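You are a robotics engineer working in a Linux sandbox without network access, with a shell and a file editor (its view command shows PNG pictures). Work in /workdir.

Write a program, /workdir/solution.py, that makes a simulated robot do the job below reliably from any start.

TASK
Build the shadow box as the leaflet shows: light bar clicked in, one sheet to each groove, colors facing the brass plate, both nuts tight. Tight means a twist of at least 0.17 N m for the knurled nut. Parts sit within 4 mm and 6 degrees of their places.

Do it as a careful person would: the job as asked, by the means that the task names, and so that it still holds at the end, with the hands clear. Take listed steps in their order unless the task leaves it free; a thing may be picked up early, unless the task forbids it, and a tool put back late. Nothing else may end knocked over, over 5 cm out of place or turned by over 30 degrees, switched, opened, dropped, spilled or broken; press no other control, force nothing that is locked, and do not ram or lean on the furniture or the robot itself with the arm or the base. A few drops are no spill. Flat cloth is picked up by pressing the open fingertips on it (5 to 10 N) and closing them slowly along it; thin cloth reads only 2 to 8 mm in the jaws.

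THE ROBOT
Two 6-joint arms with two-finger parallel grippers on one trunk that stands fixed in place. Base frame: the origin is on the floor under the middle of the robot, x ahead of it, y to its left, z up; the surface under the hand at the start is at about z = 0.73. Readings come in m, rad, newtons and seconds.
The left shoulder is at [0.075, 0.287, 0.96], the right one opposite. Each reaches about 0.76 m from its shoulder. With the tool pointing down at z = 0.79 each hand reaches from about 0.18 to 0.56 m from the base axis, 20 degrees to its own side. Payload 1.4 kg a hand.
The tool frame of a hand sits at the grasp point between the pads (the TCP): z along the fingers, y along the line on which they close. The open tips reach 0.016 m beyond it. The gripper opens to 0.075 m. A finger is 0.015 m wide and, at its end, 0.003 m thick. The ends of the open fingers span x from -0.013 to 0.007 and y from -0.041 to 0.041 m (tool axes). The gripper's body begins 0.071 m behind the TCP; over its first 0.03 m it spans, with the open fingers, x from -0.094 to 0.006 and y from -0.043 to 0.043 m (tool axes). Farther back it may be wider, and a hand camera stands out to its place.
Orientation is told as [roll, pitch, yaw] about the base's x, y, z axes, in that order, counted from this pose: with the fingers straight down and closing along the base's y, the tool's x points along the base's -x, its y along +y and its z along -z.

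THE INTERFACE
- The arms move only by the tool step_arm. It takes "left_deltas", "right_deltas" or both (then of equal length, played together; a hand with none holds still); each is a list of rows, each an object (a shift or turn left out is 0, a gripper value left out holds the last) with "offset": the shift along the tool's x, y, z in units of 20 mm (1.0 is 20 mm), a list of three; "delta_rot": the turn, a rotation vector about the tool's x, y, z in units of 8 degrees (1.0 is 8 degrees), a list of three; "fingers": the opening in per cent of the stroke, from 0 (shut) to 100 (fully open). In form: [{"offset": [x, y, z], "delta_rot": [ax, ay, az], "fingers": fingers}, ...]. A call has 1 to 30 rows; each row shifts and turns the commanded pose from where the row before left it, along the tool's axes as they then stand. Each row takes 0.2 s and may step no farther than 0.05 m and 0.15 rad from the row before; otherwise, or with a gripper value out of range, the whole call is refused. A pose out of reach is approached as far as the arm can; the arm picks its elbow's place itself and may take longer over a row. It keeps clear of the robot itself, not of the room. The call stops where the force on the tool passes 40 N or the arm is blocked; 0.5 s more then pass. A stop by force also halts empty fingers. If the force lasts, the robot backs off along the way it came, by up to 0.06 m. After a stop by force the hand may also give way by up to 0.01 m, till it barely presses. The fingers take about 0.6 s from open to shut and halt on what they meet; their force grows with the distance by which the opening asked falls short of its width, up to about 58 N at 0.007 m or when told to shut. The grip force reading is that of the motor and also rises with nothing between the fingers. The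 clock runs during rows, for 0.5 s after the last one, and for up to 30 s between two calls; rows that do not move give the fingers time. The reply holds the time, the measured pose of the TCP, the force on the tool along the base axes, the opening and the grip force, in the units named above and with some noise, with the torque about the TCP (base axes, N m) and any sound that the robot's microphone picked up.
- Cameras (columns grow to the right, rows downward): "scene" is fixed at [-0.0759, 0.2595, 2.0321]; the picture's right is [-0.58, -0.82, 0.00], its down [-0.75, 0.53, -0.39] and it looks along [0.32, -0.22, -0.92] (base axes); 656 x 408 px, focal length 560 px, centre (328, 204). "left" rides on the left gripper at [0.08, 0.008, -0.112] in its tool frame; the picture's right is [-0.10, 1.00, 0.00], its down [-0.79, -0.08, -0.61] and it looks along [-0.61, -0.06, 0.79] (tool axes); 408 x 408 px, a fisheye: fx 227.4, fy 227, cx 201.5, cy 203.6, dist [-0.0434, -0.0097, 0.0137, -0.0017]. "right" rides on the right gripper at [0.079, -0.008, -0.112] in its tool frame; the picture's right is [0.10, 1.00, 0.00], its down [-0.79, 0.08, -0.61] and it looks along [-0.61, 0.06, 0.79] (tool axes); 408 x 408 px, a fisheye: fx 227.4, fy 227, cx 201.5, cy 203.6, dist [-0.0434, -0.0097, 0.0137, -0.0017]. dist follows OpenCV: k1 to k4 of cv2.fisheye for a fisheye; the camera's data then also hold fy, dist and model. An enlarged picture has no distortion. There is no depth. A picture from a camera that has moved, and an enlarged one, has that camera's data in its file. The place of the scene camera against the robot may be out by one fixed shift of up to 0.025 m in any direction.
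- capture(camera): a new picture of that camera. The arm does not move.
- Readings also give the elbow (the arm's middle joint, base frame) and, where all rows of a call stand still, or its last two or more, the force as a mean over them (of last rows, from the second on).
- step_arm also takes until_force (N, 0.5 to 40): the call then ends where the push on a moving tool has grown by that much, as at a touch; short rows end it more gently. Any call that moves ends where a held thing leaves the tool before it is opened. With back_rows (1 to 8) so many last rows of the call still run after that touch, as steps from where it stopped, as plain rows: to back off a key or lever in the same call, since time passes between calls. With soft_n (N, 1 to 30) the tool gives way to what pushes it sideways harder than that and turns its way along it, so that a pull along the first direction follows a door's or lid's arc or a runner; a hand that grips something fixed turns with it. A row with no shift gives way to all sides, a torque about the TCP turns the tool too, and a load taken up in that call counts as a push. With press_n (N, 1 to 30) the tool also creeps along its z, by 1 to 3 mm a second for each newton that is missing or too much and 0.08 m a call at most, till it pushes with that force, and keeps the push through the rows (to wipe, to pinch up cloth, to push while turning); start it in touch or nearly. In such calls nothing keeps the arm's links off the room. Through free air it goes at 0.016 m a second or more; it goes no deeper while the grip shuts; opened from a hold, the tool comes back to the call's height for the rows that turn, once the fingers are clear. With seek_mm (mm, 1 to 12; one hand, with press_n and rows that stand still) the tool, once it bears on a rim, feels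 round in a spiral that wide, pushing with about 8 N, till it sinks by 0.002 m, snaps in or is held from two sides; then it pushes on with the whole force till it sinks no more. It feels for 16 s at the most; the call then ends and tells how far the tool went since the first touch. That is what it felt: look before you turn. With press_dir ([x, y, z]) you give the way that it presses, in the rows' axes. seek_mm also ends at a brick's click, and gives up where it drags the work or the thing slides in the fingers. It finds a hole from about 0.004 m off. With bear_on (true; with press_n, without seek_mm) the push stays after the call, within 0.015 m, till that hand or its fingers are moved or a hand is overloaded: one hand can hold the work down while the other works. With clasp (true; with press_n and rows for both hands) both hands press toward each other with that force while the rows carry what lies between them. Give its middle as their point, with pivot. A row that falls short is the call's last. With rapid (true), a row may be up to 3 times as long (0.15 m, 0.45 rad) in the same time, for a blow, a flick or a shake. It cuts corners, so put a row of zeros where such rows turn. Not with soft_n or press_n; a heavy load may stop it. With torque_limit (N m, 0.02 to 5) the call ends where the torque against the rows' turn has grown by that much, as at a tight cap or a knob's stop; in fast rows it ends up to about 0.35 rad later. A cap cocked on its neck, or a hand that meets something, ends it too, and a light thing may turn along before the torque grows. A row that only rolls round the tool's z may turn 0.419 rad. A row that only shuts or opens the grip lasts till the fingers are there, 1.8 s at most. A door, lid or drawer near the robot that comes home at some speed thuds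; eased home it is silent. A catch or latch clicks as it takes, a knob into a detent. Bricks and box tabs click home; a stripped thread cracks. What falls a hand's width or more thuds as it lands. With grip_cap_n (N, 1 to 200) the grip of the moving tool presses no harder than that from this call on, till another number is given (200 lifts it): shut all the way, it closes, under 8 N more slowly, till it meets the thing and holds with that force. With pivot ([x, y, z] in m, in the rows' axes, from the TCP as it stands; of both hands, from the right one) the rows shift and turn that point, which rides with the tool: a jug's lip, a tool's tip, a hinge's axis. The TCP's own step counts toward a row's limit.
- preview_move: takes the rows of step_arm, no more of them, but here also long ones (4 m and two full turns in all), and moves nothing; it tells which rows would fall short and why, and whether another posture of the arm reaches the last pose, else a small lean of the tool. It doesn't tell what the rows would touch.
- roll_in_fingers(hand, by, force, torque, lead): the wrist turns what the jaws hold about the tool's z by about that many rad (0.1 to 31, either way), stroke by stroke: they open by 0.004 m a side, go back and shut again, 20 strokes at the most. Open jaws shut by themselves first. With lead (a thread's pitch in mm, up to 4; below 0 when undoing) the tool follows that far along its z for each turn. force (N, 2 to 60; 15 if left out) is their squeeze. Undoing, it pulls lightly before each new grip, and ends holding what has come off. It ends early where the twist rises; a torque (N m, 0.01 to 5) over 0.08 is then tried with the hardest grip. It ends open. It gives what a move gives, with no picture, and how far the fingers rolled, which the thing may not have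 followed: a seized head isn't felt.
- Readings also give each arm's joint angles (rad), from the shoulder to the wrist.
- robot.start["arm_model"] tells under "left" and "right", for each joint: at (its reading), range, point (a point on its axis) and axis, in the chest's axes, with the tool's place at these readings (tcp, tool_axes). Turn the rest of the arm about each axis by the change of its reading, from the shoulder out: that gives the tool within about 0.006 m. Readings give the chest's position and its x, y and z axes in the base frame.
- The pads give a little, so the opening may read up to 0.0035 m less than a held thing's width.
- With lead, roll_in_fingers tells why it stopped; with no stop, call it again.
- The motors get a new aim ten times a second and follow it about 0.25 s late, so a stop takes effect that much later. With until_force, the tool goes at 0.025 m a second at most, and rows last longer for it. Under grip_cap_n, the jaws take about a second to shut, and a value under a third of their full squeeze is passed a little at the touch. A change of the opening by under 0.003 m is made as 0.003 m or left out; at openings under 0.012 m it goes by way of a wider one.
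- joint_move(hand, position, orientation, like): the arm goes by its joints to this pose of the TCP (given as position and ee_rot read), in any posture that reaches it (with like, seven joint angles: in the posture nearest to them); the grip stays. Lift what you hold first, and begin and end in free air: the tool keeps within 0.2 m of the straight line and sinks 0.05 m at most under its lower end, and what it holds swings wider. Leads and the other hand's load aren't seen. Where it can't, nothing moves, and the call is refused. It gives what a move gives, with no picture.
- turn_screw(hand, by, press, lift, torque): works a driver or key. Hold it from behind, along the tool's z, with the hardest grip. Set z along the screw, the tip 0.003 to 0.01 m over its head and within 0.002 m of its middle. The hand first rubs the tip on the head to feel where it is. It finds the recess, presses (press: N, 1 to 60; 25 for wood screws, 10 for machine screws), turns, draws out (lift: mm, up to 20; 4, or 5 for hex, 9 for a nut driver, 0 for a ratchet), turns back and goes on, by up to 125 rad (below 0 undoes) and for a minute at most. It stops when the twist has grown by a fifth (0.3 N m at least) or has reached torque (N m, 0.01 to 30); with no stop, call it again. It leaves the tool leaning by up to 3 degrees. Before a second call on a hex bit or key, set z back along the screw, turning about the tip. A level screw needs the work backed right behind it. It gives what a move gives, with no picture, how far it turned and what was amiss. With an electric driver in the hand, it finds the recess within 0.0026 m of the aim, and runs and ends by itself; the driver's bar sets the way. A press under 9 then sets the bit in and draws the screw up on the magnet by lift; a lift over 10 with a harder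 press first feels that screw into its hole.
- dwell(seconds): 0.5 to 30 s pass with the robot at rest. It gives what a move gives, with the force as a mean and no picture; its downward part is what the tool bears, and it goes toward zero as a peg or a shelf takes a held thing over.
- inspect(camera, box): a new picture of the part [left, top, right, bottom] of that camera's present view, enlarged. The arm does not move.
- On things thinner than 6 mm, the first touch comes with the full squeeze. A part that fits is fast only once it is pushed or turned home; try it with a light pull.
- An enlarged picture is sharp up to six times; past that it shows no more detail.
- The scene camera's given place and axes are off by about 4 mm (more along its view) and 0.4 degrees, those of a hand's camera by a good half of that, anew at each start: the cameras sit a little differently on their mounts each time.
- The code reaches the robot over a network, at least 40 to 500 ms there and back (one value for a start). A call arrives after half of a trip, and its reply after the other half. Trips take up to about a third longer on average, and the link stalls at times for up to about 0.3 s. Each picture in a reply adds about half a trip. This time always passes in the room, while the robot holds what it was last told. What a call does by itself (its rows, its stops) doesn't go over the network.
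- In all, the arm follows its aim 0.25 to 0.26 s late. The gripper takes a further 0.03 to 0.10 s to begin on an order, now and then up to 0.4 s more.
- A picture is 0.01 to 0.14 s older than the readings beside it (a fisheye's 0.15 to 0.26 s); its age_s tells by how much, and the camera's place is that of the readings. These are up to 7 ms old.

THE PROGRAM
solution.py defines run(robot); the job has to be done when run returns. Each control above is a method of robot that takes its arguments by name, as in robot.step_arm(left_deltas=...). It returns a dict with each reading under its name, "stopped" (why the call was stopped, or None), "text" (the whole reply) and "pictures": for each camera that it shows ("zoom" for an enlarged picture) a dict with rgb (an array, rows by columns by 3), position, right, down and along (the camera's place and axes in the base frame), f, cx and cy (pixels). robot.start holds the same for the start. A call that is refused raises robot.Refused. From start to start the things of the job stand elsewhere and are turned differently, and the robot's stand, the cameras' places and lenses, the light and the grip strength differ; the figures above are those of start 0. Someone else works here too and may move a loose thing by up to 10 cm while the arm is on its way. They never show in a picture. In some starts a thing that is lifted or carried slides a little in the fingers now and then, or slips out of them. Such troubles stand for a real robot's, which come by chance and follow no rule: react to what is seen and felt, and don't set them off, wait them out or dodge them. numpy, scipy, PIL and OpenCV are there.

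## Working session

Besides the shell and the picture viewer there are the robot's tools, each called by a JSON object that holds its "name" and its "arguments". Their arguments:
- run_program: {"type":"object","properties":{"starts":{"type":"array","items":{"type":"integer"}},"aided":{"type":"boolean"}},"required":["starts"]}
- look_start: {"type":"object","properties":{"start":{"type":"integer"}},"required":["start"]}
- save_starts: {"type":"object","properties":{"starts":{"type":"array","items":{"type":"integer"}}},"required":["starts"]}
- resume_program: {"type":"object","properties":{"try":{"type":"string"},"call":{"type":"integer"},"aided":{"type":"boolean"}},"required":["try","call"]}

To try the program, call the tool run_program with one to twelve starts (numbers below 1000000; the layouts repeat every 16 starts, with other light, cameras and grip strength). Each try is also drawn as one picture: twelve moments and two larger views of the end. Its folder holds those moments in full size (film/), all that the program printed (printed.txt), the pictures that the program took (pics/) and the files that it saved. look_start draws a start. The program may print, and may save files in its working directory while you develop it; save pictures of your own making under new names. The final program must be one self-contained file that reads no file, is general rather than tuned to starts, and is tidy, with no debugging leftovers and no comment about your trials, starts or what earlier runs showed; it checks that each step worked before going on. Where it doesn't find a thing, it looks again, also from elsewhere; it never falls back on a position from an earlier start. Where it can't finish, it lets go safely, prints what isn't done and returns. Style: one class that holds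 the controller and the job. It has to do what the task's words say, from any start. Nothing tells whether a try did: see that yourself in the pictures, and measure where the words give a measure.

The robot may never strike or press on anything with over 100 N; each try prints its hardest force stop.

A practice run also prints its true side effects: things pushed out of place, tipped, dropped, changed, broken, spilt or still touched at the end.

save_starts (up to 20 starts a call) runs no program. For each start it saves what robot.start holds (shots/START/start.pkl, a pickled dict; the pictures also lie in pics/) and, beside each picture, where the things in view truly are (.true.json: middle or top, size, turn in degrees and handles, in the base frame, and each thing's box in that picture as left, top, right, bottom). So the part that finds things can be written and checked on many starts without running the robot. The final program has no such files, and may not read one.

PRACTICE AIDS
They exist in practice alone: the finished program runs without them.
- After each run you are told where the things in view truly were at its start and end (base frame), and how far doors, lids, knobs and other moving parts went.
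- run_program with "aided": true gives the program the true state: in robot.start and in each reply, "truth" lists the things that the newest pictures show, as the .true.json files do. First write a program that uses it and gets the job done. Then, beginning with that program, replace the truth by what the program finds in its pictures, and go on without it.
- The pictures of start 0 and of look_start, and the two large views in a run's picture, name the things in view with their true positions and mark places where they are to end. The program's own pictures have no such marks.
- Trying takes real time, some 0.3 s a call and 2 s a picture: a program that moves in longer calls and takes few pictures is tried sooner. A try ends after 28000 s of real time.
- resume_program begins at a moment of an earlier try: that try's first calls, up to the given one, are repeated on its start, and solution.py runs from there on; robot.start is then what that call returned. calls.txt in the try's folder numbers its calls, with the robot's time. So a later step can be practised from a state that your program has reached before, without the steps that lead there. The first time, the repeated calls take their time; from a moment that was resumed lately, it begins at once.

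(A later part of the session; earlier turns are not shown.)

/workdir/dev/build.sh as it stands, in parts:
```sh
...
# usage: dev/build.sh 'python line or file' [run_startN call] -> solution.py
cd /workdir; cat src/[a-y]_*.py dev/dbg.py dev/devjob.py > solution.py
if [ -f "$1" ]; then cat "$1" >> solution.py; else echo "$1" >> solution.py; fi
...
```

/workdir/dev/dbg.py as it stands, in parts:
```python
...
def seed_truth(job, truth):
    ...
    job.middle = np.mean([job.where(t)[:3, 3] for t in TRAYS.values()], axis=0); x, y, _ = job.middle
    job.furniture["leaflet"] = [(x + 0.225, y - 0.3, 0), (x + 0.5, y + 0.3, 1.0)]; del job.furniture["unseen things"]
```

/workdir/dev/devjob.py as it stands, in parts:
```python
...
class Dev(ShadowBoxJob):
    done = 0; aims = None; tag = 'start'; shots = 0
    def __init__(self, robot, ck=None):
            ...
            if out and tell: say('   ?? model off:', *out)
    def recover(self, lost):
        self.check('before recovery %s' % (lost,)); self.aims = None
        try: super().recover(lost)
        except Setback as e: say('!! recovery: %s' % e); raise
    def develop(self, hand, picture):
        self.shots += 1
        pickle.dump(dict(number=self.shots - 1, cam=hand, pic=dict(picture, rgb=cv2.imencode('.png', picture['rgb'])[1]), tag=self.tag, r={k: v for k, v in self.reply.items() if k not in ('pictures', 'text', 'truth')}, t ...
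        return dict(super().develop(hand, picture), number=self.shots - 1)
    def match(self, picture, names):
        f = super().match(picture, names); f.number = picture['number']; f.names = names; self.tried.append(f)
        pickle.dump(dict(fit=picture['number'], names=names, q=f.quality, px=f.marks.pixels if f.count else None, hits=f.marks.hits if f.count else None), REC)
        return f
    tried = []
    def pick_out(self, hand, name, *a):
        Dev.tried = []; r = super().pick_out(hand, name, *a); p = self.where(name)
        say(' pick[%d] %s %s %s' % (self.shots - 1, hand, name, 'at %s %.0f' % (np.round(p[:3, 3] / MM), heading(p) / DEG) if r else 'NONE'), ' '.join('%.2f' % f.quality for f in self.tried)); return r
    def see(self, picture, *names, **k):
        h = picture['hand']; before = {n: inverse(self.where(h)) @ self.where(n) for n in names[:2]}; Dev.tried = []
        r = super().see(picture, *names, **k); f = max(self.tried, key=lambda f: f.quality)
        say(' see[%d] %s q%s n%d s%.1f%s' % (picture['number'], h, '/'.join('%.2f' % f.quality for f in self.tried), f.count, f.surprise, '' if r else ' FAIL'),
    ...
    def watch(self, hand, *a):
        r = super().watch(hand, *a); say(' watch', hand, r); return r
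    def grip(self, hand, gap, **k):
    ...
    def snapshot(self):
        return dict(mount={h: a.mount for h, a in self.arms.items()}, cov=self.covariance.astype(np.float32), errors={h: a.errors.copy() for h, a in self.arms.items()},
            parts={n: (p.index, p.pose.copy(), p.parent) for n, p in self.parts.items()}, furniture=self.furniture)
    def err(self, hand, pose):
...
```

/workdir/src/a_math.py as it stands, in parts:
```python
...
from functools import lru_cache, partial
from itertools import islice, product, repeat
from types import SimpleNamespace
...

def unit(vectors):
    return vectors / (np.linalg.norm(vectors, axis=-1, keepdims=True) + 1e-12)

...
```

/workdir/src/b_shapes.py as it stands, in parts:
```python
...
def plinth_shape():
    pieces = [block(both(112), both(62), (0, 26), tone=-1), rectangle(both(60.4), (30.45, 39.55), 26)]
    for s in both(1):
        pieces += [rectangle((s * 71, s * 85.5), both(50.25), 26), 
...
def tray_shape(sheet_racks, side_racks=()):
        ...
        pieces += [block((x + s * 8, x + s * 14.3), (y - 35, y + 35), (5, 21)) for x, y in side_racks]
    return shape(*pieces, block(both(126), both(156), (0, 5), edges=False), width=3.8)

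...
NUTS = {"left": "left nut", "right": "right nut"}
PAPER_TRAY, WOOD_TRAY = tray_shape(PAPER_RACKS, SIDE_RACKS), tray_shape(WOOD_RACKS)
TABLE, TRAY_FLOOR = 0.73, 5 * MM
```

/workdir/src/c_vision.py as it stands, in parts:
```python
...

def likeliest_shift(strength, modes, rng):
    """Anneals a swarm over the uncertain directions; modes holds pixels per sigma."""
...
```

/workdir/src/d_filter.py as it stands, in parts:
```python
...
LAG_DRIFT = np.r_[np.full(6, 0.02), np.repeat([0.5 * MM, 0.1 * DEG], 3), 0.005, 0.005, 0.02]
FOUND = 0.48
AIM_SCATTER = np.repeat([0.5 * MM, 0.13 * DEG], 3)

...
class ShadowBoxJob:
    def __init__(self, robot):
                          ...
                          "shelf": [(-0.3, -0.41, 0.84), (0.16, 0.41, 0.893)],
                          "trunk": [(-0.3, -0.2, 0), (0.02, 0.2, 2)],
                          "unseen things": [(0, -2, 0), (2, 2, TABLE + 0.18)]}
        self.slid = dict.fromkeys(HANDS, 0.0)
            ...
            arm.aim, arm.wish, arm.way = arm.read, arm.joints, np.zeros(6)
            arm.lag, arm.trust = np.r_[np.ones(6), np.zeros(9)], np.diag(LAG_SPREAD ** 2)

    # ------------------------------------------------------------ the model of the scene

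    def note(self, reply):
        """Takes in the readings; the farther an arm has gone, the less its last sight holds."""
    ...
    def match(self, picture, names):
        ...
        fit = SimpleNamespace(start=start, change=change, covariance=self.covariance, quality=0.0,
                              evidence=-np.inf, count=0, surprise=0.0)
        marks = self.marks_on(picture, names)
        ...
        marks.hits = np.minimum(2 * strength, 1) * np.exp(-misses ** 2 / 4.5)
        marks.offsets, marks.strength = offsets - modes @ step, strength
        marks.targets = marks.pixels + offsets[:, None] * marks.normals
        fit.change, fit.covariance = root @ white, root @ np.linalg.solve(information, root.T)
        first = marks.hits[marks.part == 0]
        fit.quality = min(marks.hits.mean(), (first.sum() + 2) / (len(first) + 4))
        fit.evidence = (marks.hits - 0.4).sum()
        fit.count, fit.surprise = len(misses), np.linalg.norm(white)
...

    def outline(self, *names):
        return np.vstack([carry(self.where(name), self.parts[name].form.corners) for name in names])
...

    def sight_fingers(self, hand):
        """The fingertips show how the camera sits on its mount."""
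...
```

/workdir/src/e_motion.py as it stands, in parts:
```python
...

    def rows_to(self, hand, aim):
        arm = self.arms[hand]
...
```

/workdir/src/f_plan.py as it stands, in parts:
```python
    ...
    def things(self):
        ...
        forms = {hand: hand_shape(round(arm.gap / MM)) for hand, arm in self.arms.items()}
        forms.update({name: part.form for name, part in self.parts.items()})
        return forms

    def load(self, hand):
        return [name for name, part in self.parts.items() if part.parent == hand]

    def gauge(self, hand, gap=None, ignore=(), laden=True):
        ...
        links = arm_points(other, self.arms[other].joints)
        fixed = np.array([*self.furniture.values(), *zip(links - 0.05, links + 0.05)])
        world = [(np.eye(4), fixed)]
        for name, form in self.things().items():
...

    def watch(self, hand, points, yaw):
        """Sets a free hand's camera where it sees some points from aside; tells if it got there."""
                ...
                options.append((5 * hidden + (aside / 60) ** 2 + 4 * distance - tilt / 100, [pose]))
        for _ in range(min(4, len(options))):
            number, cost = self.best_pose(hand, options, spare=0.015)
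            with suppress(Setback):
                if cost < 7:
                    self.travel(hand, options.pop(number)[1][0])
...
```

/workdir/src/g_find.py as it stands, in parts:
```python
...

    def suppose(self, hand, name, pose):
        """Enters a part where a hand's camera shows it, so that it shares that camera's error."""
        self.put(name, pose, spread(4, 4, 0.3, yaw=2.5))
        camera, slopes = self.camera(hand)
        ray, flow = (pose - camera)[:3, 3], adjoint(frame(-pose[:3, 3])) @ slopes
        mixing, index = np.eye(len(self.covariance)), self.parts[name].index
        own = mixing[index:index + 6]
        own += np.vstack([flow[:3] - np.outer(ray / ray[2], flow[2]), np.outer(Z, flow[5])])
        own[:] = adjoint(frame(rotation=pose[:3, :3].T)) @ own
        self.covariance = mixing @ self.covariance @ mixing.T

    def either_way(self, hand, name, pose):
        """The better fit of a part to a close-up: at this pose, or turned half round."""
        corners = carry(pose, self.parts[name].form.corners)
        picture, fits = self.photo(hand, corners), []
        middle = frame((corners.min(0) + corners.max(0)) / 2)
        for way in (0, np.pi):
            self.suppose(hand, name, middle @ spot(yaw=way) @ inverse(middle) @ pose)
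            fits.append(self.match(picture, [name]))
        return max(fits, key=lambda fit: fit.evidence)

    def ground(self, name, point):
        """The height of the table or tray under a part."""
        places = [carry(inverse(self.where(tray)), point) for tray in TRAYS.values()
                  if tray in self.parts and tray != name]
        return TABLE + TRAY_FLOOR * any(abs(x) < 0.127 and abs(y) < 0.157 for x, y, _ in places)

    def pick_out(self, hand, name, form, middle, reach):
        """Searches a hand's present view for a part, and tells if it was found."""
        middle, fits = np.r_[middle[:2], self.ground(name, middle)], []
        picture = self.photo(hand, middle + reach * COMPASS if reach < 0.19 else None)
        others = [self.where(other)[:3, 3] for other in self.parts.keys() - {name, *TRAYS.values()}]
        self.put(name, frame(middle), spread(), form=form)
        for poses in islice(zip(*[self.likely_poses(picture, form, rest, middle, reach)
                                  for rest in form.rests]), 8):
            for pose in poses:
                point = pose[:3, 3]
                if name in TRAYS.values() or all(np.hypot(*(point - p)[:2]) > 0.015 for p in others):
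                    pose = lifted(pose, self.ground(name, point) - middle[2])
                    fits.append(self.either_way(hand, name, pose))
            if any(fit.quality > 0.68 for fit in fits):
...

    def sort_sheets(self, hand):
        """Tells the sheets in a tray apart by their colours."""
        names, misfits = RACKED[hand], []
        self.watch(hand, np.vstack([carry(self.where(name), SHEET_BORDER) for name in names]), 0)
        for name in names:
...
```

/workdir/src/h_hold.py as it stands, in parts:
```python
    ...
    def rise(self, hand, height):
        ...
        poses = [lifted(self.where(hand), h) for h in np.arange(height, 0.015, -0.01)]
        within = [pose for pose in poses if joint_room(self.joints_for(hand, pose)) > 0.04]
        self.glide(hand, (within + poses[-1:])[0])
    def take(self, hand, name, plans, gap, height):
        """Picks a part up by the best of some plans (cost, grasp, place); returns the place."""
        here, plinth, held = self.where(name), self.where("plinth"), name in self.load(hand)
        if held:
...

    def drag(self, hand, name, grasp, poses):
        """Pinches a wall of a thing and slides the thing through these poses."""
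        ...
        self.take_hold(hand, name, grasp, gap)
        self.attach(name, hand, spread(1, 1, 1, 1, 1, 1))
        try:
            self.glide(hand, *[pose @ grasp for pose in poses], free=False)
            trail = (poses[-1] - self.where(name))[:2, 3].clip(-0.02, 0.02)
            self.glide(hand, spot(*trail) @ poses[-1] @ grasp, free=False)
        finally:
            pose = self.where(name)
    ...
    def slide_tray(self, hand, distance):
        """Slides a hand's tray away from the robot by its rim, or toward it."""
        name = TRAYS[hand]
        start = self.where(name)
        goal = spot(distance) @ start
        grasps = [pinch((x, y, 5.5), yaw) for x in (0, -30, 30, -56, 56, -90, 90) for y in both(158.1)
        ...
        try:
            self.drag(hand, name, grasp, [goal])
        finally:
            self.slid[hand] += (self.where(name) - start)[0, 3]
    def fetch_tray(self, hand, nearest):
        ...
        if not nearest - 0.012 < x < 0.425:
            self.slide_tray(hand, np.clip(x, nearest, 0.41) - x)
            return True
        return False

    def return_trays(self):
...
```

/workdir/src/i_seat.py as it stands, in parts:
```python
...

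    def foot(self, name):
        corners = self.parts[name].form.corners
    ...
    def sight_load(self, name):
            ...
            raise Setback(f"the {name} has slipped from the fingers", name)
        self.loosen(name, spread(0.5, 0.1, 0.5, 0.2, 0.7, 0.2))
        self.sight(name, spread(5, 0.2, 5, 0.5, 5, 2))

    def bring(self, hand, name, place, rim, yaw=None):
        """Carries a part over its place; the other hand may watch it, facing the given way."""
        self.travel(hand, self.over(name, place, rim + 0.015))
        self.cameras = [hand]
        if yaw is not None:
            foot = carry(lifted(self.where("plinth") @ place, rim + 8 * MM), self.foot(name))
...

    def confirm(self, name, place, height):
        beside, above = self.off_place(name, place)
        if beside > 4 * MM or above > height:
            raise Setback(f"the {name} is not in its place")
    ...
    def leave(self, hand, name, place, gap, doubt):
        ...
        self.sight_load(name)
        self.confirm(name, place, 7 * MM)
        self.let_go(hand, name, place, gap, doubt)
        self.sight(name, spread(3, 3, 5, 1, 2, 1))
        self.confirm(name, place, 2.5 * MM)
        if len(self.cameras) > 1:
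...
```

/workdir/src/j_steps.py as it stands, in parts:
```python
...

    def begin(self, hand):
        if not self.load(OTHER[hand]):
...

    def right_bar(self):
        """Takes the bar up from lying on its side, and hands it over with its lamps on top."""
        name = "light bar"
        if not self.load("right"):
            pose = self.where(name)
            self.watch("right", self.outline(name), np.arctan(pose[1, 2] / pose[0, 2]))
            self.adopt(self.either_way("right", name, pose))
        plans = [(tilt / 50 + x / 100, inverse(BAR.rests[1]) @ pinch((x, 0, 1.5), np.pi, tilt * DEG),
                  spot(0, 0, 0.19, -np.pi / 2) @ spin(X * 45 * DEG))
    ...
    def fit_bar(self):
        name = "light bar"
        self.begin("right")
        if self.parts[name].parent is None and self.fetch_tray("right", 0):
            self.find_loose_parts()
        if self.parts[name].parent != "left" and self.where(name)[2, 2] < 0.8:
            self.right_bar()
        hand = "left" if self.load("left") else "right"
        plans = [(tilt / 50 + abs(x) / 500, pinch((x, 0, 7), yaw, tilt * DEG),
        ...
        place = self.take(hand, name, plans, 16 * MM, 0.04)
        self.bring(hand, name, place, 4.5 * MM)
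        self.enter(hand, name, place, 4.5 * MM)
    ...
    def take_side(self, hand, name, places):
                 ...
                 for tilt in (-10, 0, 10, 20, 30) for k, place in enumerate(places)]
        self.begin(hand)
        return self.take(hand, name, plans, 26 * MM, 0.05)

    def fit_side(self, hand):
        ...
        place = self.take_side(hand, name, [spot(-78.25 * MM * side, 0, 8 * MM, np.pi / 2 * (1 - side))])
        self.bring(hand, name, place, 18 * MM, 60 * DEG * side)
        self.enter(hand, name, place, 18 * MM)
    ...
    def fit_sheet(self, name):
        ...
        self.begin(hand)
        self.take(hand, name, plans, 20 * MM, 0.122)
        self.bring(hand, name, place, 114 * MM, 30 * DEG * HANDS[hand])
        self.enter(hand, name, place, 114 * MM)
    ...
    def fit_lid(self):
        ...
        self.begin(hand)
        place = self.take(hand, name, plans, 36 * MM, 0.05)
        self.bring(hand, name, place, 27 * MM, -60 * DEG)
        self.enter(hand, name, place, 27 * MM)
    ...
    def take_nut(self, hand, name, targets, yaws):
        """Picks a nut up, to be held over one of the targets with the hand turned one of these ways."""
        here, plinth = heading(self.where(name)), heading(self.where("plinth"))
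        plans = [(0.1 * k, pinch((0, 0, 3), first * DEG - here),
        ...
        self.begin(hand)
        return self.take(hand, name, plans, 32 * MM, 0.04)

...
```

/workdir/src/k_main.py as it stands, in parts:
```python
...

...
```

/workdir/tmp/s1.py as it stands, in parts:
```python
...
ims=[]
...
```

View /workdir/tmp/m.png

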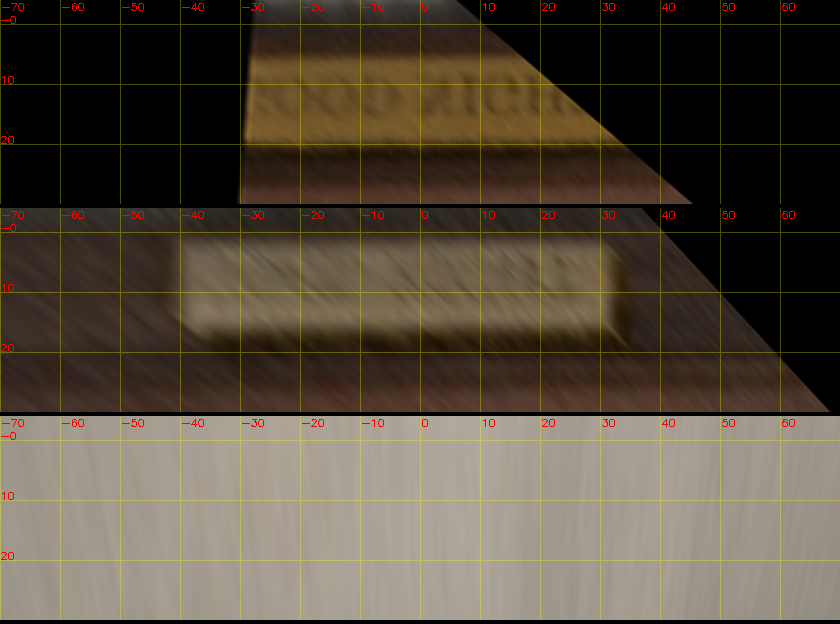

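```bash
cd /workdir && cp -r src tmp/src_v2 && python3 - <<'E'
exec(open('tmp/ed.py').read())
# ---- shapes
sub('src/b_shapes.py','''rectangle(both(60.4), (30.45, 39.55), 26)]
''','''rectangle(both(60.4), (30.45, 39.55), 26),
              lines([(x, -62.6, z) for x, z in ((-35, 6), (35, 6), (35, 20), (-35, 20))], -Y)]
''')
sub('src/a_math.py','''def unit(''','''def fan(yaw, width):
    """Directions about a given one (all in degrees), the nearest first."""
    return yaw + np.array(sorted(range(-width, width + 1, 15), key=abs))


def unit(''')
# ---- filter
sub('src/c_vision.py','''def likeliest_shift''','''def all_round(marks):
    """How well the marks lie on edges, with each of the four sides counted alike."""
    outward = np.sign((marks.normals * (marks.pixels - marks.pixels.mean(0))).sum(1))
    angles = np.arctan2(*marks.normals.T * outward)
    sides = np.round((angles - np.angle(np.exp(2j * angles).sum()) / 2) / (np.pi / 2)) % 4
    return np.mean([marks.hits[sides == k].sum() / ((sides == k).sum() + 0.5) for k in range(4)])


def likeliest_shift''')
sub('src/d_filter.py','''                          "trunk": [(-0.3, -0.2, 0), (0.02, 0.2, 2)],
                          "unseen things": [(0, -2, 0), (2, 2, TABLE + 0.18)]}''','''                          "trunk": [(-0.3, -0.2, 0), (0.02, 0.2, 2)]}''')
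sub('src/d_filter.py','''np.diag(LAG_SPREAD ** 2)

    # ---''','''np.diag(LAG_SPREAD ** 2)
        self.list_parts()

    # ---''')
sub('src/d_filter.py','''    def note(self, reply):''','''    def list_parts(self):
        """Enters all parts, with the place where the search for each is to begin."""
        self.put("plinth", spot(0.38, 0, TABLE), spread(), form=PLINTH)
        for hand, form, racks in (("left", PAPER_TRAY, PAPER_RACKS), ("right", WOOD_TRAY, WOOD_RACKS)):
            self.put(TRAYS[hand], spot(0.39, 0.3 * HANDS[hand], TABLE), spread(), form=form)
            for name, rack in zip(RACKED[hand], racks):
                self.put(name, spot(*np.array(rack) * MM, TRAY_FLOOR),
                         spread(2, 0.5, 0.2, 2.5, 0.1, 0.5), TRAYS[hand], SHEET)
        for hand, rack in zip(HANDS, SIDE_RACKS):
            self.put(hand + " side", spot(*np.array(rack) * MM, TRAY_FLOOR),
                     spread(1, 3, 0.2, 0.2, 1.5, 1), "paper tray", SIDE)
        for name, form in LOOSE.items():
            self.put(name, spot(z=TRAY_FLOOR), spread(), "wood tray", form)
        self.missing = {*BASES, *LOOSE}

    def note(self, reply):''')
sub('src/b_shapes.py','''PAPER_TRAY, WOOD''','''BASES = ["paper tray", "wood tray", "plinth"]
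LOOSE = {"lid": LID, "light bar": BAR, "right nut": NUT, "left nut": NUT}
PAPER_TRAY, WOOD''')
sub('src/d_filter.py','''evidence=-np.inf, count=0, surprise=0.0)''','''likeness=0.0, evidence=-np.inf, count=0, surprise=0.0)''')
sub('src/d_filter.py','''        fit.evidence = (marks''','''        fit.likeness = min(fit.quality, all_round(marks))
        fit.evidence = (marks''')
sub('src/d_filter.py','''        marks.offsets, marks.strength = offsets - modes @ step, strength
        marks.targets = marks.pixels + offsets[:, None] * marks.normals
''','')
cut('src/d_filter.py','    def outline','    def sight_fingers','''    def outline(self, name, margin=0.0):
        corners = carry(self.where(name), self.parts[name].form.corners)
        return np.vstack(corners + margin * COMPASS[:, None])

    def look(self, hand, *names, about=None, strays=()):
        """Takes an enlarged picture of parts and tells if they were found in it."""
        picture = self.photo(hand, self.outline(names[0], 0.015) if about is None else about)
        return self.see(picture, *names, strays=strays)

''')
# ---- planning
sub('src/f_plan.py','''        forms.update({name: part.form for name, part in self.parts.items()})
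''','''        forms.update({name: part.form for name, part in self.parts.items()
                      if not self.missing & {name, part.parent}})
''')
sub('src/f_plan.py','''    def load(self, hand):
        return [name for name, part in self.parts.items() if part.parent == hand]
''','''    def load(self, bearer):
        """The parts that a hand or a part is known to bear."""
        return [name for name, part in self.parts.items()
                if part.parent == bearer and name not in self.missing]
''')
sub('src/f_plan.py','''        fixed = np.array([*self.furniture.values(), *zip(links - 0.05, links + 0.05)])
''','''        unseen = [[(0, -2, 0), (2, 2, TABLE + 0.17)]] * bool(self.missing & set(BASES))
        fixed = np.array([*self.furniture.values(), *unseen, *zip(links - 0.05, links + 0.05)])
''')
cut('src/f_plan.py','    def watch','        for _ in range(min(4','''    def watch(self, hand, points, yaws):
        """Sets a free hand's camera to see some points, facing one of these ways if it can."""
        arm, options = self.arms[hand], []
        self.grip(hand, 0.075)
        for (rank, yaw), tilt, distance in product(enumerate(yaws), (0, 15, 30, 45), (0.23, 0.29, 0.36)):
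            target = arm.mount[:3, 3] + distance * turn(-Y * 22 * DEG) @ Z
            pose = frame(points.mean(0), pointing(yaw * DEG, tilt * DEG)) @ frame(-target)
            if joint_room(self.joints_for(hand, pose)) > 0:
                hidden = 1 - self.in_sight(points, carry(pose, arm.mount[:3, 3]), hand).mean()
                options.append((5 * hidden + 0.1 * rank + 4 * distance - tilt / 100, [pose]))
''')
sub('src/f_plan.py','if cost < 7:','if cost < 8:')
# ---- finding
cut('src/g_find.py','    def suppose','    def sort_sheets','''    def suppose(self, hand, name, pose):
        """Enters a part where a hand's camera shows it, so that it shares that camera's error."""
        self.put(name, pose, spread(12 if self.parts[name].form is BAR else 4, 4, 0.3, yaw=2.5))
        camera, slopes = self.camera(hand)
        ray, flow = (pose - camera)[:3, 3], adjoint(frame(-pose[:3, 3])) @ slopes
        mixing, index = np.eye(len(self.covariance)), self.parts[name].index
        own = mixing[index:index + 6]
        own += np.vstack([flow[:3] - np.outer(ray / ray[2], flow[2]), np.outer(Z, flow[5])])
        own[:] = adjoint(frame(rotation=pose[:3, :3].T)) @ own
        self.covariance = mixing @ self.covariance @ mixing.T

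    def either_way(self, hand, name, pose):
        """The better fit of a part to a close-up: at this pose, or turned half round."""
        self.suppose(hand, name, pose)
        points = self.outline(name, 0.02)
        picture, middle, fits = self.photo(hand, points), frame((points.min(0) + points.max(0)) / 2), []
        for way in (0, np.pi):
            self.suppose(hand, name, middle @ spot(yaw=way) @ inverse(middle) @ pose)
            fits.append(self.match(picture, self.woodwork(name)))
        return max(fits, key=lambda fit: fit.evidence)

    def woodwork(self, base, *but):
        """A part with the wooden parts that it bears."""
        return [base] + [name for name in self.load(base)
                         if self.parts[name].form.colour == WALNUT and name not in but]

    def ground(self, name, point):
        """What a part would stand on at a point, and how high that is; None if there is no room."""
        best = None, TABLE
        for other, form in self.things().items():
            if name in LOOSE and other not in (name, *HANDS):
                pose = self.where(other)
                for low, high in form.boxes:
                    flat = carry(inverse(pose), np.r_[point[:2], pose[2, 3]])[:2]
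                    if outside(flat, low[:2], high[:2]) < 0 and pose[2, 3] + high[2] > best[1]:
                        best = (other, pose[2, 3] + high[2]) if min((high - low)[:2]) > 0.11 else (other, 9)
        return best

    def pick_out(self, hand, name, middle, reach):
        """Searches a hand's present view for a part; returns the best fit."""
        form, middle = self.parts[name].form, np.r_[middle[:2], self.ground(name, middle)[1]]
        middle[2] = min(middle[2], TABLE + TRAY_FLOOR) if middle[2] > 1 else middle[2]
        picture = self.photo(hand, None if name in BASES else middle + reach * COMPASS)
        fits = []
        for poses in islice(zip(*[self.likely_poses(picture, form, rest, middle, reach)
                                  for rest in form.rests]), 8):
            for pose in poses:
                height = self.ground(name, carry(pose, form.corners.mean(0)))[1]
                if height < 1:
                    fits.append(self.either_way(hand, name, lifted(pose, height - middle[2])))
            if any(fit.likeness > SURE for fit in fits):
                break
        return max(fits, key=lambda fit: fit.likeness, default=None)

    def find(self, hand, name):
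        """Looks down on a part's last place from several sides, ever more widely."""
        side, part, middle = HANDS[hand], self.parts[name], self.where(name)[:3, 3]
        self.park(OTHER[hand])
        self.grip(hand, 0)
        for yaw, back, reach in ((90, 0.03, 0.16), (40, 0.03, 0.18), (90, 0.11, 0.26), (0, 0.05, 0.26)):
            x, y, _ = middle - back * turn(-Z * yaw * DEG * side)[:, 0]
            with suppress(Setback):
                self.travel(hand, frame((np.clip(x, 0.25, 0.39), max(y * side, -0.04) * side, 1.0),
                                        pointing(-yaw * DEG * side, -8 * DEG)))
            last = part.pose, spread(5, 5, yaw=3), part.parent
            self.missing.discard(name)
            fit = self.pick_out(hand, name, middle, reach)
            if fit and fit.likeness > LIKELY:
                self.adopt(fit)
                part.parent = None
                bearer = self.ground(name, self.outline(name).mean(0))[0]
                if bearer in TRAYS.values():
                    self.attach(name, bearer, spread(1.5, 1.5, 0.3, yaw=1))
                return
            self.put(name, *last)
            self.missing.add(name)
        raise Setback(f"the {name} is not to be found")

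    def find_front(self, hand, name, yaw):
        """Looks at a part's long side, which shows which way it faces."""
        pose = self.where(name)
        if not self.watch(hand, self.outline(name), np.c_[fan(yaw, 45), fan(yaw + 180, 45)].ravel()):
            raise Setback(f"the front of the {name} is not to be seen", name)
        self.adopt(self.either_way(hand, name, pose))

    def find_bases(self):
        """Finds the trays and the plinth, if they are missing, and shows the plinth to both hands."""
        for hand, tray in TRAYS.items():
            if tray in self.missing:
                self.find(hand, tray)
                for name in LOOSE:
                    with suppress(Setback):
                        if name in self.missing and self.parts[name].parent == tray:
                            self.find(hand, name)
        x, y, _ = self.middle = np.mean([self.where(tray)[:3, 3] for tray in TRAYS.values()], axis=0)
        self.furniture.setdefault("leaflet", [(x + 0.225, y - 0.3, 0), (x + 0.5, y + 0.3, 1.0)])
        if "plinth" in self.missing:
            hand = min(HANDS, key=lambda hand: len(self.load(hand)) - HANDS[hand] * y)
            self.find(hand, "plinth")
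            self.find_front(hand, "plinth", heading(self.where("plinth")) / DEG + 90)
            self.park(hand)
            if not self.load(OTHER[hand]):
                self.watch(OTHER[hand], self.outline("plinth"), fan(60 * HANDS[hand], 45))
                self.look(OTHER[hand], *self.woodwork("plinth"))

    def survey(self):
        for hand in HANDS:
            self.sight_fingers(hand)
            self.park(hand)
        self.find_bases()

''')
sub('src/g_find.py',"SHEET_BORDER) for name in names]), 0)","SHEET_BORDER) for name in names]), fan(0, 45))")
sub('src/d_filter.py',"FOUND = 0.48\n","# The shares of a shape's edges that a picture has to show: to follow it, and to find it anew.\nFOUND, LIKELY, SURE = 0.48, 0.56, 0.7\n")
E
grep -n "built(\|find_loose\|self.middle\|watch(" src/*.py
```

```text
src/f_plan.py:124:    def watch(self, hand, points, yaws):
src/g_find.py:115:        if not self.watch(hand, self.outline(name), np.c_[fan(yaw, 45), fan(yaw + 180, 45)].ravel()):
src/g_find.py:128:        x, y, _ = self.middle = np.mean([self.where(tray)[:3, 3] for tray in TRAYS.values()], axis=0)
src/g_find.py:136:                self.watch(OTHER[hand], self.outline("plinth"), fan(60 * HANDS[hand], 45))
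src/g_find.py:148:        self.watch(hand, np.vstack([carry(self.where(name), SHEET_BORDER) for name in names]), fan(0, 45))
src/h_hold.py:83:        x, y, _ = self.middle
src/i_seat.py:4:    def built(self, *but):
src/i_seat.py:29:        seen = [self.look(camera, name, *self.built(name), about=about, strays=strays)
src/i_seat.py:46:            if self.watch(OTHER[hand], np.vstack(np.linspace(foot, foot.mean(0), 4)[:3]), yaw):
src/j_steps.py:13:            self.watch("right", self.outline(name), np.arctan(pose[1, 2] / pose[0, 2]))
src/j_steps.py:30:            self.find_loose_parts()
src/j_steps.py:143:        if not self.look(hand, name, *self.built(), about=carry(self.where(name), 5 * NUT.corners),
```

```bash
cd /workdir && python3 - <<'E'
exec(open('tmp/ed.py').read())
cut('src/g_find.py','    def ground','    def sort_sheets','''    def ground(self, name, point):
        """The height of the broad top that a part would stand on at a point, and whose it is."""
        tops = [(TABLE, None)]
        for other, form in self.things().items():
            if name in LOOSE and other != name and other in (*BASES, "lid"):
                pose, (low, high) = self.where(other), form.boxes[0]
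                if outside(carry(inverse(pose), point)[:2], low[:2], high[:2]) < 0:
                    tops.append((pose[2, 3] + high[2], other))
        return max(tops, key=lambda top: top[0])

    def taken(self, point, but):
        """Tells if some other part is at a point."""
        return any(outside(carry(inverse(self.where(name)), point), *box) < 3 * MM
                   for name, form in self.things().items() if name != but for box in form.boxes)

    def pick_out(self, hand, name, last, reach):
        """Searches a hand's view for a part about its last pose; returns the best fit."""
        form, middle = self.parts[name].form, np.r_[last[:2, 3], self.ground(name, last[:3, 3])[0]]
        picture = self.photo(hand, None if name in BASES else middle + reach * COMPASS)
        guesses = zip(*[self.likely_poses(picture, form, rest, middle, reach) for rest in form.rests])
        fits = []
        for poses in linked([[lifted(last, middle[2] - self.outline(name)[:, 2].min())]], islice(guesses, 8)):
            for pose in poses:
                centre = carry(pose, form.boxes[0].mean(0))
                rise = self.ground(name, centre)[0] - middle[2]
                if name in BASES or not self.taken(centre + rise * Z, name):
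                    fits.append(self.either_way(hand, name, lifted(pose, rise)))
            if any(fit.likeness > SURE for fit in fits):
                break
        return max(fits, key=lambda fit: fit.likeness, default=None)

    def hover(self, hand, point, yaw=90, back=0.03):
        """Holds a hand's camera high over a point, as near as the arm gets."""
        side = HANDS[hand]
        x, y, _ = point - back * turn(-Z * yaw * DEG * side)[:, 0]
        self.park(OTHER[hand])
        self.grip(hand, 0)
        self.travel(hand, frame((np.clip(x, 0.25, 0.39), max(y * side, -0.04) * side, 1.0),
                                pointing(-yaw * DEG * side, -8 * DEG)))

    def find(self, hand, name):
        """Looks down on a part's last place from several sides, ever more widely."""
        last, pose, parent = self.where(name), self.parts[name].pose, self.parts[name].parent
        for yaw, back, reach in ((90, 0.03, 0.16), (40, 0.03, 0.18), (90, 0.11, 0.26), (0, 0.05, 0.26)):
            with suppress(Setback):
                self.hover(hand, last[:3, 3], yaw, back)
            self.missing.discard(name)
            fit = self.pick_out(hand, name, last, reach)
            if fit and fit.likeness > LIKELY:
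                self.adopt(fit)
                bearer = self.ground(name, self.outline(name).mean(0))[1]
                if bearer in TRAYS.values():
                    self.attach(name, bearer, spread(1.5, 1.5, 0.3, yaw=1))
                return
            self.put(name, pose, spread(), parent)
            self.missing.add(name)
        raise Setback(f"the {name} is not to be found")

    def find_front(self, hand, name):
        """Looks at a long side of a part, which shows which way it faces."""
        pose, (low, high) = self.where(name), self.parts[name].form.boxes[0]
        across, yaw = np.cross(Z, pose[:3, 0]) @ pose[:3, :3], heading(pose) / DEG
        spots = [(low + high) / 2 + (high - low) * (a * X + b * across)
                 for a in (-0.2, 0, 0.2) for b in both(0.52)]
        if not self.watch(hand, carry(pose, spots), np.c_[fan(yaw - 90, 60), fan(yaw + 90, 60)].ravel()):
            raise Setback(f"the front of the {name} is not to be seen", name)
        self.adopt(self.either_way(hand, name, pose))

    def find_trays(self):
        for hand, tray in TRAYS.items():
            if tray in self.missing:
                self.find(hand, tray)
                for name in LOOSE:
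                    if name in self.missing and self.parts[name].parent == tray:
                        with suppress(Setback):
                            self.find(hand, name)

    def find_plinth(self):
        """Finds the plinth and its brass plate with one hand, and shows it to the other."""
        if "plinth" in self.missing:
            y = self.where("plinth")[1, 3]
            hand = min(HANDS, key=lambda hand: len(self.load(hand)) - HANDS[hand] * y)
            self.find(hand, "plinth")
            self.find_front(hand, "plinth")
            if not self.load(OTHER[hand]):
                self.hover(OTHER[hand], self.where("plinth")[:3, 3])
                self.look(OTHER[hand], *self.woodwork("plinth"))

    def survey(self):
        for hand in HANDS:
            self.sight_fingers(hand)
            self.park(hand)
        self.find_trays()
        x, y, _ = self.middle = np.mean([self.where(tray)[:3, 3] for tray in TRAYS.values()], axis=0)
        self.furniture["leaflet"] = [(x + 0.225, y - 0.3, 0), (x + 0.5, y + 0.3, 1.0)]
        self.put("plinth", frame(self.middle), spread())
        self.missing.add("plinth")
        self.find_plinth()

    def begin(self, hand, name):
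        """Finds what is missing of the things that a step needs, and parks the other hand."""
        self.find_trays()
        self.find_plinth()
        if name in self.missing:
            self.find(hand, name)
        self.park(OTHER[hand])

''')
sub('src/g_find.py','linked([[lifted(last, middle[2] - self.outline(name)[:, 2].min())]], islice(guesses, 8))','islice(linked([[settled]], guesses), 9)')
sub('src/g_find.py','''        fits = []
        for poses in''','''        settled, fits = lifted(last, middle[2] - carry(last, form.corners)[:, 2].min()), []
        for poses in''')
sub('src/a_math.py','from itertools import islice','from itertools import chain as linked, islice')
sub('src/b_shapes.py','return shape(*pieces, block(both(126), both(156), (0, 5), edges=False), width=3.8)','return shape(block(both(126), both(156), (0, 5), edges=False), *pieces, width=3.8)')
# ---- holding
sub('src/h_hold.py','''        self.attach(name, hand, spread(1, 1, 1, 1, 1, 1))
        try:
            self.glide(hand, *[pose @ grasp for pose in poses], free=False)
            trail = (poses[-1] - self.where(name))[:2, 3].clip(-0.02, 0.02)
            self.glide(hand, spot(*trail) @ poses[-1] @ grasp, free=False)
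''','''        self.attach(name, hand, spread(1, 1, 1, 1, 1, 1))
        try:
            self.haul(hand, [pose @ grasp for pose in poses])
''')
sub('src/h_hold.py','''    def drag(self''','''    def haul(self, hand, poses):
        """Moves against friction in short legs, each led by as much as the last was held back."""
        arm, last = self.arms[hand], self.where(hand)
        for pose in [*poses, poses[-1]]:
            count = int(np.linalg.norm((pose - last)[:3, 3]) / 0.022) + 1
            for k in range(count):
                lead = (arm.wish - arm.joints).clip(-0.15, 0.15)
                goal = self.joints_for(hand, between(last, pose, (k + 1) / count)) + 0.8 * lead
                self.play(hand, np.linspace(arm.wish, goal, 4)[1:], free=False)
            last = pose

    def drag(self''')
sub('src/h_hold.py','''        for _ in range(5):
            pose = self.where("plinth")''','''        for _ in range(5):
            self.find_plinth()
            pose = self.where("plinth")''')
sub('src/h_hold.py','''        self.park(OTHER[hand])
        try:
            self.drag(hand, name, grasp, [goal])''','''        try:
            self.drag(hand, name, grasp, [goal])''')
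sub('src/h_hold.py','''        name = TRAYS[hand]
        start =''','''        name = TRAYS[hand]
        self.begin(hand, name)
        start =''')
sub('src/h_hold.py','''np.clip(x, nearest, 0.41) - x)
            return True
        return False
''','''np.clip(x, nearest, 0.41) - x)
''')
sub('src/h_hold.py','''        here, plinth, held = self.where(name)''','''        self.begin(hand, name)
        here, plinth, held = self.where(name)''')
# ---- seating
cut('src/i_seat.py','    def built','    def foot','')
sub('src/i_seat.py','*self.built(name)','*self.woodwork("plinth", name)')
sub('src/j_steps.py','*self.built()','*self.woodwork("plinth")')
sub('src/i_seat.py','def bring(self, hand, name, place, rim, yaw=None):','def bring(self, hand, name, place, rim, yaws=()):')
sub('src/i_seat.py','may watch it, facing the given way.','may watch it, facing one of the yaws.')
sub('src/i_seat.py','if yaw is not None:','if len(yaws):')
sub('src/i_seat.py','[:3]), yaw):','[:3]), yaws):')
sub('src/i_seat.py','''self.loosen(name, spread(0.5, 0.1, 0.5, 0.2, 0.7, 0.2))
        self.sight(name, spread(5, 0.2, 5, 0.5, 5, 2))''','''self.loosen(name, spread(0.5, 0.2, 0.5, 0.4, 0.7, 0.3))
        self.sight(name, spread(8, 0.2, 5, 0.5, 5, 2))''')
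sub('src/i_seat.py','''    def confirm(self, name, place, height):
        beside, above = self.off_place(name, place)
        if beside > 4 * MM or above > height:''','''    def confirm(self, name, place, aside, height):
        beside, above = self.off_place(name, place)
        if beside > aside or above > height:''')
sub('src/i_seat.py','self.confirm(name, place, 7 * MM)','self.confirm(name, place, 10 * MM, 8 * MM)')
sub('src/i_seat.py','self.confirm(name, place, 2.5 * MM)','self.confirm(name, place, 4 * MM, 2.5 * MM)')
# ---- steps
cut('src/j_steps.py','    def begin','        plans = [(tilt / 50 + x','''    def right_bar(self):
        """Takes the bar up from lying on its side, and hands it over with its lamps on top."""
        name = "light bar"
        if not self.load("right"):
            self.find_front("right", name)
''')
sub('src/j_steps.py','''        self.begin("right")
        if self.parts[name].parent is None and self.fetch_tray("right", 0):
            self.find_loose_parts()
        if self.parts[name].parent != "left" and self.where(name)[2, 2] < 0.8:
            self.right_bar()
''','''        if self.parts[name].parent != "left":
            self.begin("right", name)
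            if self.parts[name].parent == "wood tray":
                self.fetch_tray("right", 0)
            if self.where(name)[2, 2] < 0.8:
                self.right_bar()
''')
sub('src/j_steps.py','self.bring(hand, name, place, 4.5 * MM)','self.bring(hand, name, place, 4.5 * MM, fan(45, 30) * HANDS[hand])')
sub('src/j_steps.py','''        self.begin(hand)
        return self.take(hand, name, plans, 26''','''        return self.take(hand, name, plans, 26''')
sub('src/j_steps.py','18 * MM, 60 * DEG * side)','18 * MM, fan(60, 60) * side)')
sub('src/j_steps.py','''            self.begin(hand)
            self.fetch_tray''','''            self.begin(hand, TRAYS[hand])
            self.fetch_tray''')
sub('src/j_steps.py','''        self.begin(hand)
        self.take(hand, name, plans, 20''','''        self.take(hand, name, plans, 20''')
sub('src/j_steps.py','114 * MM, 30 * DEG * HANDS[hand])','114 * MM, np.r_[fan(35, 30), fan(130, 15)] * HANDS[hand])')
sub('src/j_steps.py','''        self.begin(hand)
        place = self.take(hand, name, plans, 36''','''        place = self.take(hand, name, plans, 36''')
sub('src/j_steps.py','27 * MM, -60 * DEG)','27 * MM, fan(-60, 60))')
sub('src/j_steps.py','''        here, plinth = heading(self.where(name))''','''        self.begin(hand, name)
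        here, plinth = heading(self.where(name))''')
sub('src/j_steps.py','''        self.begin(hand)
        return self.take(hand, name, plans, 32''','''        return self.take(hand, name, plans, 32''')
sub('src/j_steps.py','self.parts[name].parent in (None, "right")','self.parts[name].parent in (None, "wood tray", "right")')
sub('src/j_steps.py','''            self.begin(hand)
            self.grip(hand, 38''','''            self.begin(hand, name)
            self.grip(hand, 38''')
cut('src/k_main.py','    def recover','    def attempt','''    def recover(self, lost):
        """Notes what has to be looked for again after a setback."""
        for hand in HANDS:
            self.relax(hand)
            for name in self.load(hand):
                if not self.holds(hand, name):
                    self.attach(name, None, spread())
                    lost += (name,)
        for name in lost:
            parent = self.parts[name].parent
            if parent in BASES:
                self.missing.add(parent)
            if parent is None or name in LOOSE and parent in TRAYS.values():
                self.missing.add(name)

''')
# ---- dev
sub('dev/dbg.py','''; del job.furniture["unseen things"]''','''; job.missing = set()
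    for n in LOOSE: job.attach(n, 'wood tray', spread(1, 1, .2, yaw=.5))''')
cut('dev/devjob.py','    def pick_out','    def see','''    def pick_out(self, hand, name, *a):
        Dev.tried = []; r = super().pick_out(hand, name, *a); p = r.start[1][name] @ nudge(r.change[self.parts[name].index:][:6]) if r else np.eye(4)
        say(' pick[%d] %s %s %s' % (r.number if r else -1, hand, name, 'at %s %.0f' % (np.round(p[:3, 3] / MM), heading(p) / DEG) if r and r.likeness > LIKELY else 'NONE'), ' '.join('%.2f' % max(f.likeness, g.likeness) for f, g in zip(self.tried[::2], self.tried[1::2]))); return r
    def find_front(self, hand, name):
        super().find_front(hand, name); say(' front[%d] %s %s' % (self.shots - 1, name, heading(self.where(name)) // DEG), [(round(f.evidence), round(f.likeness, 2)) for f in self.tried[-2:]])
''')
sub('dev/devjob.py','furniture=self.furniture)','furniture=self.furniture, missing=set(self.missing))')
sub('dev/devjob.py',"say(' watch', hand, r)","say(' watch', hand, r, round(heading(self.where(hand) @ frame(rotation=DOWN)) / DEG))")
cut('tmp/dry.py','    def survey','    def sort_sheets','''    def survey(self): self.find_front('right' if self.where('plinth')[1,3]<0 else 'left','plinth');self.hover('left' if self.where('plinth')[1,3]<0 else 'right',self.where('plinth')[:3,3])
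''')
sub('tmp/dry.py',"for name in RACKED[hand]]), 0)","for name in RACKED[hand]]), fan(0,45))")
sub('tmp/dry.py',"if V or not r:self.out.append('watch %s'%self.stage+(' az%.0f el%.0f d%.2f seen%.2f cl%.0f'%(np.arctan2(d[1],d[0])/DEG,np.arcsin(-unit(d)[2])/DEG,np.linalg.norm(d),self.in_sight(points,e,hand).mean(),self.gauge(hand)(self.arms[hand].joints)/MM) if r else ' none'))","if V or not r:self.out.append('%s'%self.stage[:4]+(' %.0f/%.0f/%.0f/%.1f'%(np.arctan2(d[1],d[0])/DEG,np.arcsin(-unit(d)[2])/DEG,100*np.linalg.norm(d),self.in_sight(points,e,hand).mean()) if r else ' none'))")
E
(python3 tmp/dry.py -v 9 2 0 7) & python3 tmp/dry.py -v 12 5 4 3; wait
```

```text
Traceback (most recent call last):
  File "/workdir/tmp/dry.py", line 50, in <module>
    try:f()
        ~^^
  File "/workdir/tmp/dry.py", line 31, in survey
    def survey(self): self.find_front('right' if self.where('plinth')[1,3]<0 else 'left','plinth');self.hover('left' if self.where('plinth')[1,3]<0 else 'right',self.where('plinth')[:3,3])
                                                                                                   ~~~~~~~~~~^^^^^^^^^^^^^^^^^^^^^^^^^^^^^^^^^^^^^^^^^^^^^^^^^^^^^^^^^^^^^^^^^^^^^^^^^^^^^^^
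  File "<string>", line 1151, in hover
  File "/workdir/tmp/dry.py", line 12, in grip
    self.arms[hand].gap=gap if gap else self.parts[self.target].form.width-.001
                                                   ^^^^^^^^^^^
AttributeError: 'Dry' object has no attribute 'target'
Traceback (most recent call last):
  File "/workdir/tmp/dry.py", line 50, in <module>
    try:f()
        ~^^
  File "/workdir/tmp/dry.py", line 31, in survey
    def survey(self): self.find_front('right' if self.where('plinth')[1,3]<0 else 'left','plinth');self.hover('left' if self.where('plinth')[1,3]<0 else 'right',self.where('plinth')[:3,3])
                                                                                                   ~~~~~~~~~~^^^^^^^^^^^^^^^^^^^^^^^^^^^^^^^^^^^^^^^^^^^^^^^^^^^^^^^^^^^^^^^^^^^^^^^^^^^^^^^
  File "<string>", line 1151, in hover
  File "/workdir/tmp/dry.py", line 12, in grip
    self.arms[hand].gap=gap if gap else self.parts[self.target].form.width-.001
                                                   ^^^^^^^^^^^
AttributeError: 'Dry' object has no attribute 'target'
```

```bash
cd /workdir && sed -i "s/^class Dry(ShadowBoxJob):/class Dry(ShadowBoxJob):\n    target='moon'/" tmp/dry.py; (python3 tmp/dry.py -v 9 2 0 7) & python3 tmp/dry.py -v 12 5 4 3; wait
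```

```text
12: rows 46 47s | part 76/23/23/0.7 | FAIL parts: the left arm finds no free way @['survey', 'hover', 'travel']
9: rows 3077 52s | part -96/53/29/0.7 | ligh -3/68/23/0.7 | !tight light bar 0.3 | !tight light bar -17.4 | ligh 75/23/36/0.5 | righ -90/23/36/1.0 | left 120/23/36/1.0 | paper tray at [ 56. 158.] | shee 0/53/23/1.0 | back -50/23/36/1.0 | moon 65/23/36/1.0 | fir 50/23/36/1.0 | squi 65/23/36/1.0 | cat 65/23/36/1.0 | rabb 65/23/36/1.0 | fron -65/23/36/1.0 | lid -60/23/36/0.2 | paper tray at [-30. 158.]
5: rows 2995 46s | part 58/53/23/0.5 | !room parts left 1 j3 | !room plinth left 1 j3 | !room plinth left -2 j3 | !room plinth left 0 j3 | !room plinth left -4 j3 | !room plinth left -1 j3 | !room plinth left -3 j3 | !room plinth left -5 j3 | !tight light bar 0.4 | ligh -75/38/36/0.2 | !tight release light bar -4.5 | righ -90/23/36/1.0 | left 90/38/36/0.7 | shee 0/53/23/1.0 | back -50/23/36/1.0 | moon 35/23/36/1.0 | fir 65/38/36/1.0 | squi 65/38/36/1.0 | cat 65/38/36/1.0 | rabb 65/38/36/1.0 | fron -65/23/36/1.0 | lid -60/23/36/0.2
2: rows 2770 42s | part 53/53/29/0.7 | !room parts left 1 j3 | !tight light bar 0.5 | ligh -45/38/36/0.8 | righ -90/23/36/1.0 | left 120/23/36/1.0 | shee 0/53/23/1.0 | shee -0/53/23/1.0 | back -50/23/36/1.0 | moon 65/23/36/1.0 | fir 65/23/36/0.8 | squi 65/23/36/1.0 | cat 65/23/36/1.0 | rabb 65/23/36/1.0 | fron -65/23/36/1.0 | lid -60/23/36/0.2
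0: rows 2955 54s | part 100/68/29/0.5 | !room parts left 1 j3 | ligh -45/38/36/0.8 | righ -120/23/36/1.0 | left 120/23/36/1.0 | paper tray at [ 56. 158.] | !room sheets apart left 1 j4 | shee -0/53/23/1.0 | shee 0/53/23/1.0 | back -50/23/36/1.0 | moon 65/23/36/1.0 | fir 65/23/36/0.8 | squi 65/23/36/1.0 | cat 65/23/36/1.0 | rabb 65/23/36/1.0 | fron -65/23/36/1.0 | lid -60/23/36/0.2 | paper tray at [-56. 158.]
4: rows 3109 68s | part -48/23/23/0.7 | !room parts right 1 j3 | wood tray at [   0. -158.] | !tight light bar 0.4 | ligh -75/38/36/0.2 | !tight release light bar -5.4 | righ -90/23/36/1.0 | left 120/23/36/1.0 | paper tray at [  56. -158.] | shee 0/53/23/1.0 | back -35/23/36/1.0 | moon 65/23/36/1.0 | fir 50/23/36/1.0 | squi 50/23/36/1.0 | cat 50/23/36/1.0 | rabb 50/23/36/1.0 | fron -50/23/36/1.0 | lid -60/23/36/0.2 | paper tray at [   0. -158.]
7: rows 2916 51s | part -3/23/23/0.5 | !room parts left 1 j3 | !room plinth left -9 j6 | !room plinth left 0 j6 | ligh -45/38/36/0.8 | righ -90/23/36/1.0 | left 90/38/36/0.7 | shee -0/53/23/1.0 | shee 0/53/23/1.0 | back -50/23/36/1.0 | moon 65/23/36/1.0 | fir 65/23/36/0.8 | squi 65/38/36/1.0 | cat 65/38/36/1.0 | rabb 65/38/36/1.0 | fron -65/23/36/1.0 | lid -60/23/36/0.2
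3: rows 2798 49s | part 115/53/29/0.7 | !room parts left 1 j3 | ligh -45/38/36/0.8 | righ -90/23/36/1.0 | left 120/23/36/1.0 | shee 0/53/23/1.0 | shee -15/53/23/1.0 | back -50/23/36/1.0 | moon 65/23/36/1.0 | fir 65/23/36/0.8 | squi 65/23/36/1.0 | cat 65/23/36/1.0 | rabb 65/23/36/1.0 | fron -65/23/36/1.0 | lid -60/23/36/0.2
```

```bash
cd /workdir && python3 - <<'E'
exec(open('tmp/ed.py').read())
cut('src/g_find.py','''        side = HANDS[hand]
        x, y, _ = point - back''','    def find(self','''        axes = pointing(-yaw * DEG * HANDS[hand], -8 * DEG)
        x, y, _ = point + back * axes[:, 0]
        poses = [frame(np.r_[place[:2], 1.0], axes)
                 for place in np.linspace((max(x, 0.25), y, 0), shoulder(hand) + 0.2 * X, 30)]
        self.park(OTHER[hand])
        self.grip(hand, 0)
        self.travel(hand, next((pose for pose in poses if self.reaches(hand, pose, 0.12)), poses[-1]))

''')
sub('src/e_motion.py','''    def rows_to''','''    def reaches(self, hand, pose, room):
        return joint_room(self.joints_for(hand, pose)) > room

    def rows_to''')
sub('src/f_plan.py','if joint_room(self.joints_for(hand, pose)) > 0:','if self.reaches(hand, pose, 0):')
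sub('src/h_hold.py','if joint_room(self.joints_for(hand, pose)) > 0.04]','if self.reaches(hand, pose, 0.04)]')
sub('src/j_steps.py','[joint_room(self.joints_for(hand, self.round_nut(name, yaw))) > 0.06 for','[self.reaches(hand, self.round_nut(name, yaw), 0.06) for')
sub('src/g_find.py','''*self.woodwork("plinth"))

    def survey''','''*self.woodwork("plinth"))
            self.park_both()

    def survey''')
sub('tmp/dry.py',"self.where('plinth')[:3,3])\n","self.where('plinth')[:3,3]);self.park_both()\n")
sub('dev/devjob.py',"done = 0;","missing = set(); done = 0;")
E
cat > dev/e16.py <<'E'
PEEK=False
def body(j):
    hand,name,side='left','left side',1
    place=j.take_side(hand,name,[spot(-78.25*MM*side,0,8*MM,0)]);rim=18*MM
    j.bring(hand,name,place,rim,fan(60,60)*side)
    def toed(h,phi,theta,dx,dy):
        c=frame((7*MM,-50*MM,0))
        return j.over(name,place@spot(-dx*MM,dy*MM)@c@spin(X*phi*DEG+Y*theta*DEG)@inverse(c),h)
    res={}
    for rnd in range(9):
        for v,(phi,theta,dx,dy) in dict(A=(0,0,0,0),B=(2,0,0,1.5),C=(2,5,1.5,1.5),D=(2,8,2,2)).items():
            j.glide(hand,j.over(name,place,rim+8*MM));j.sight_load(name)
            j.glide(hand,toed(rim+3*MM,phi,theta,dx,dy))
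            if v=='A': j.glide(hand,j.over(name,place,rim-7*MM),pace=2*MM,free=False)
            else:
                j.glide(hand,toed(rim-3*MM,phi,theta,dx,dy),toed(rim-3.5*MM,phi,theta,-2*dx,-dy),pace=2*MM,free=False)
                j.glide(hand,toed(rim-4*MM,phi/2,0,-dx,-dy),toed(rim-7*MM,0,0,0,0),pace=3*MM,free=False)
            res.setdefault(v,[]).append(round((j.off_place(name,place)[1]-rim)/MM,1))
    for v in res: say('RES',v,res[v])
E
dev/build.sh dev/e16.py 028_start22 243
```

```text
built
```

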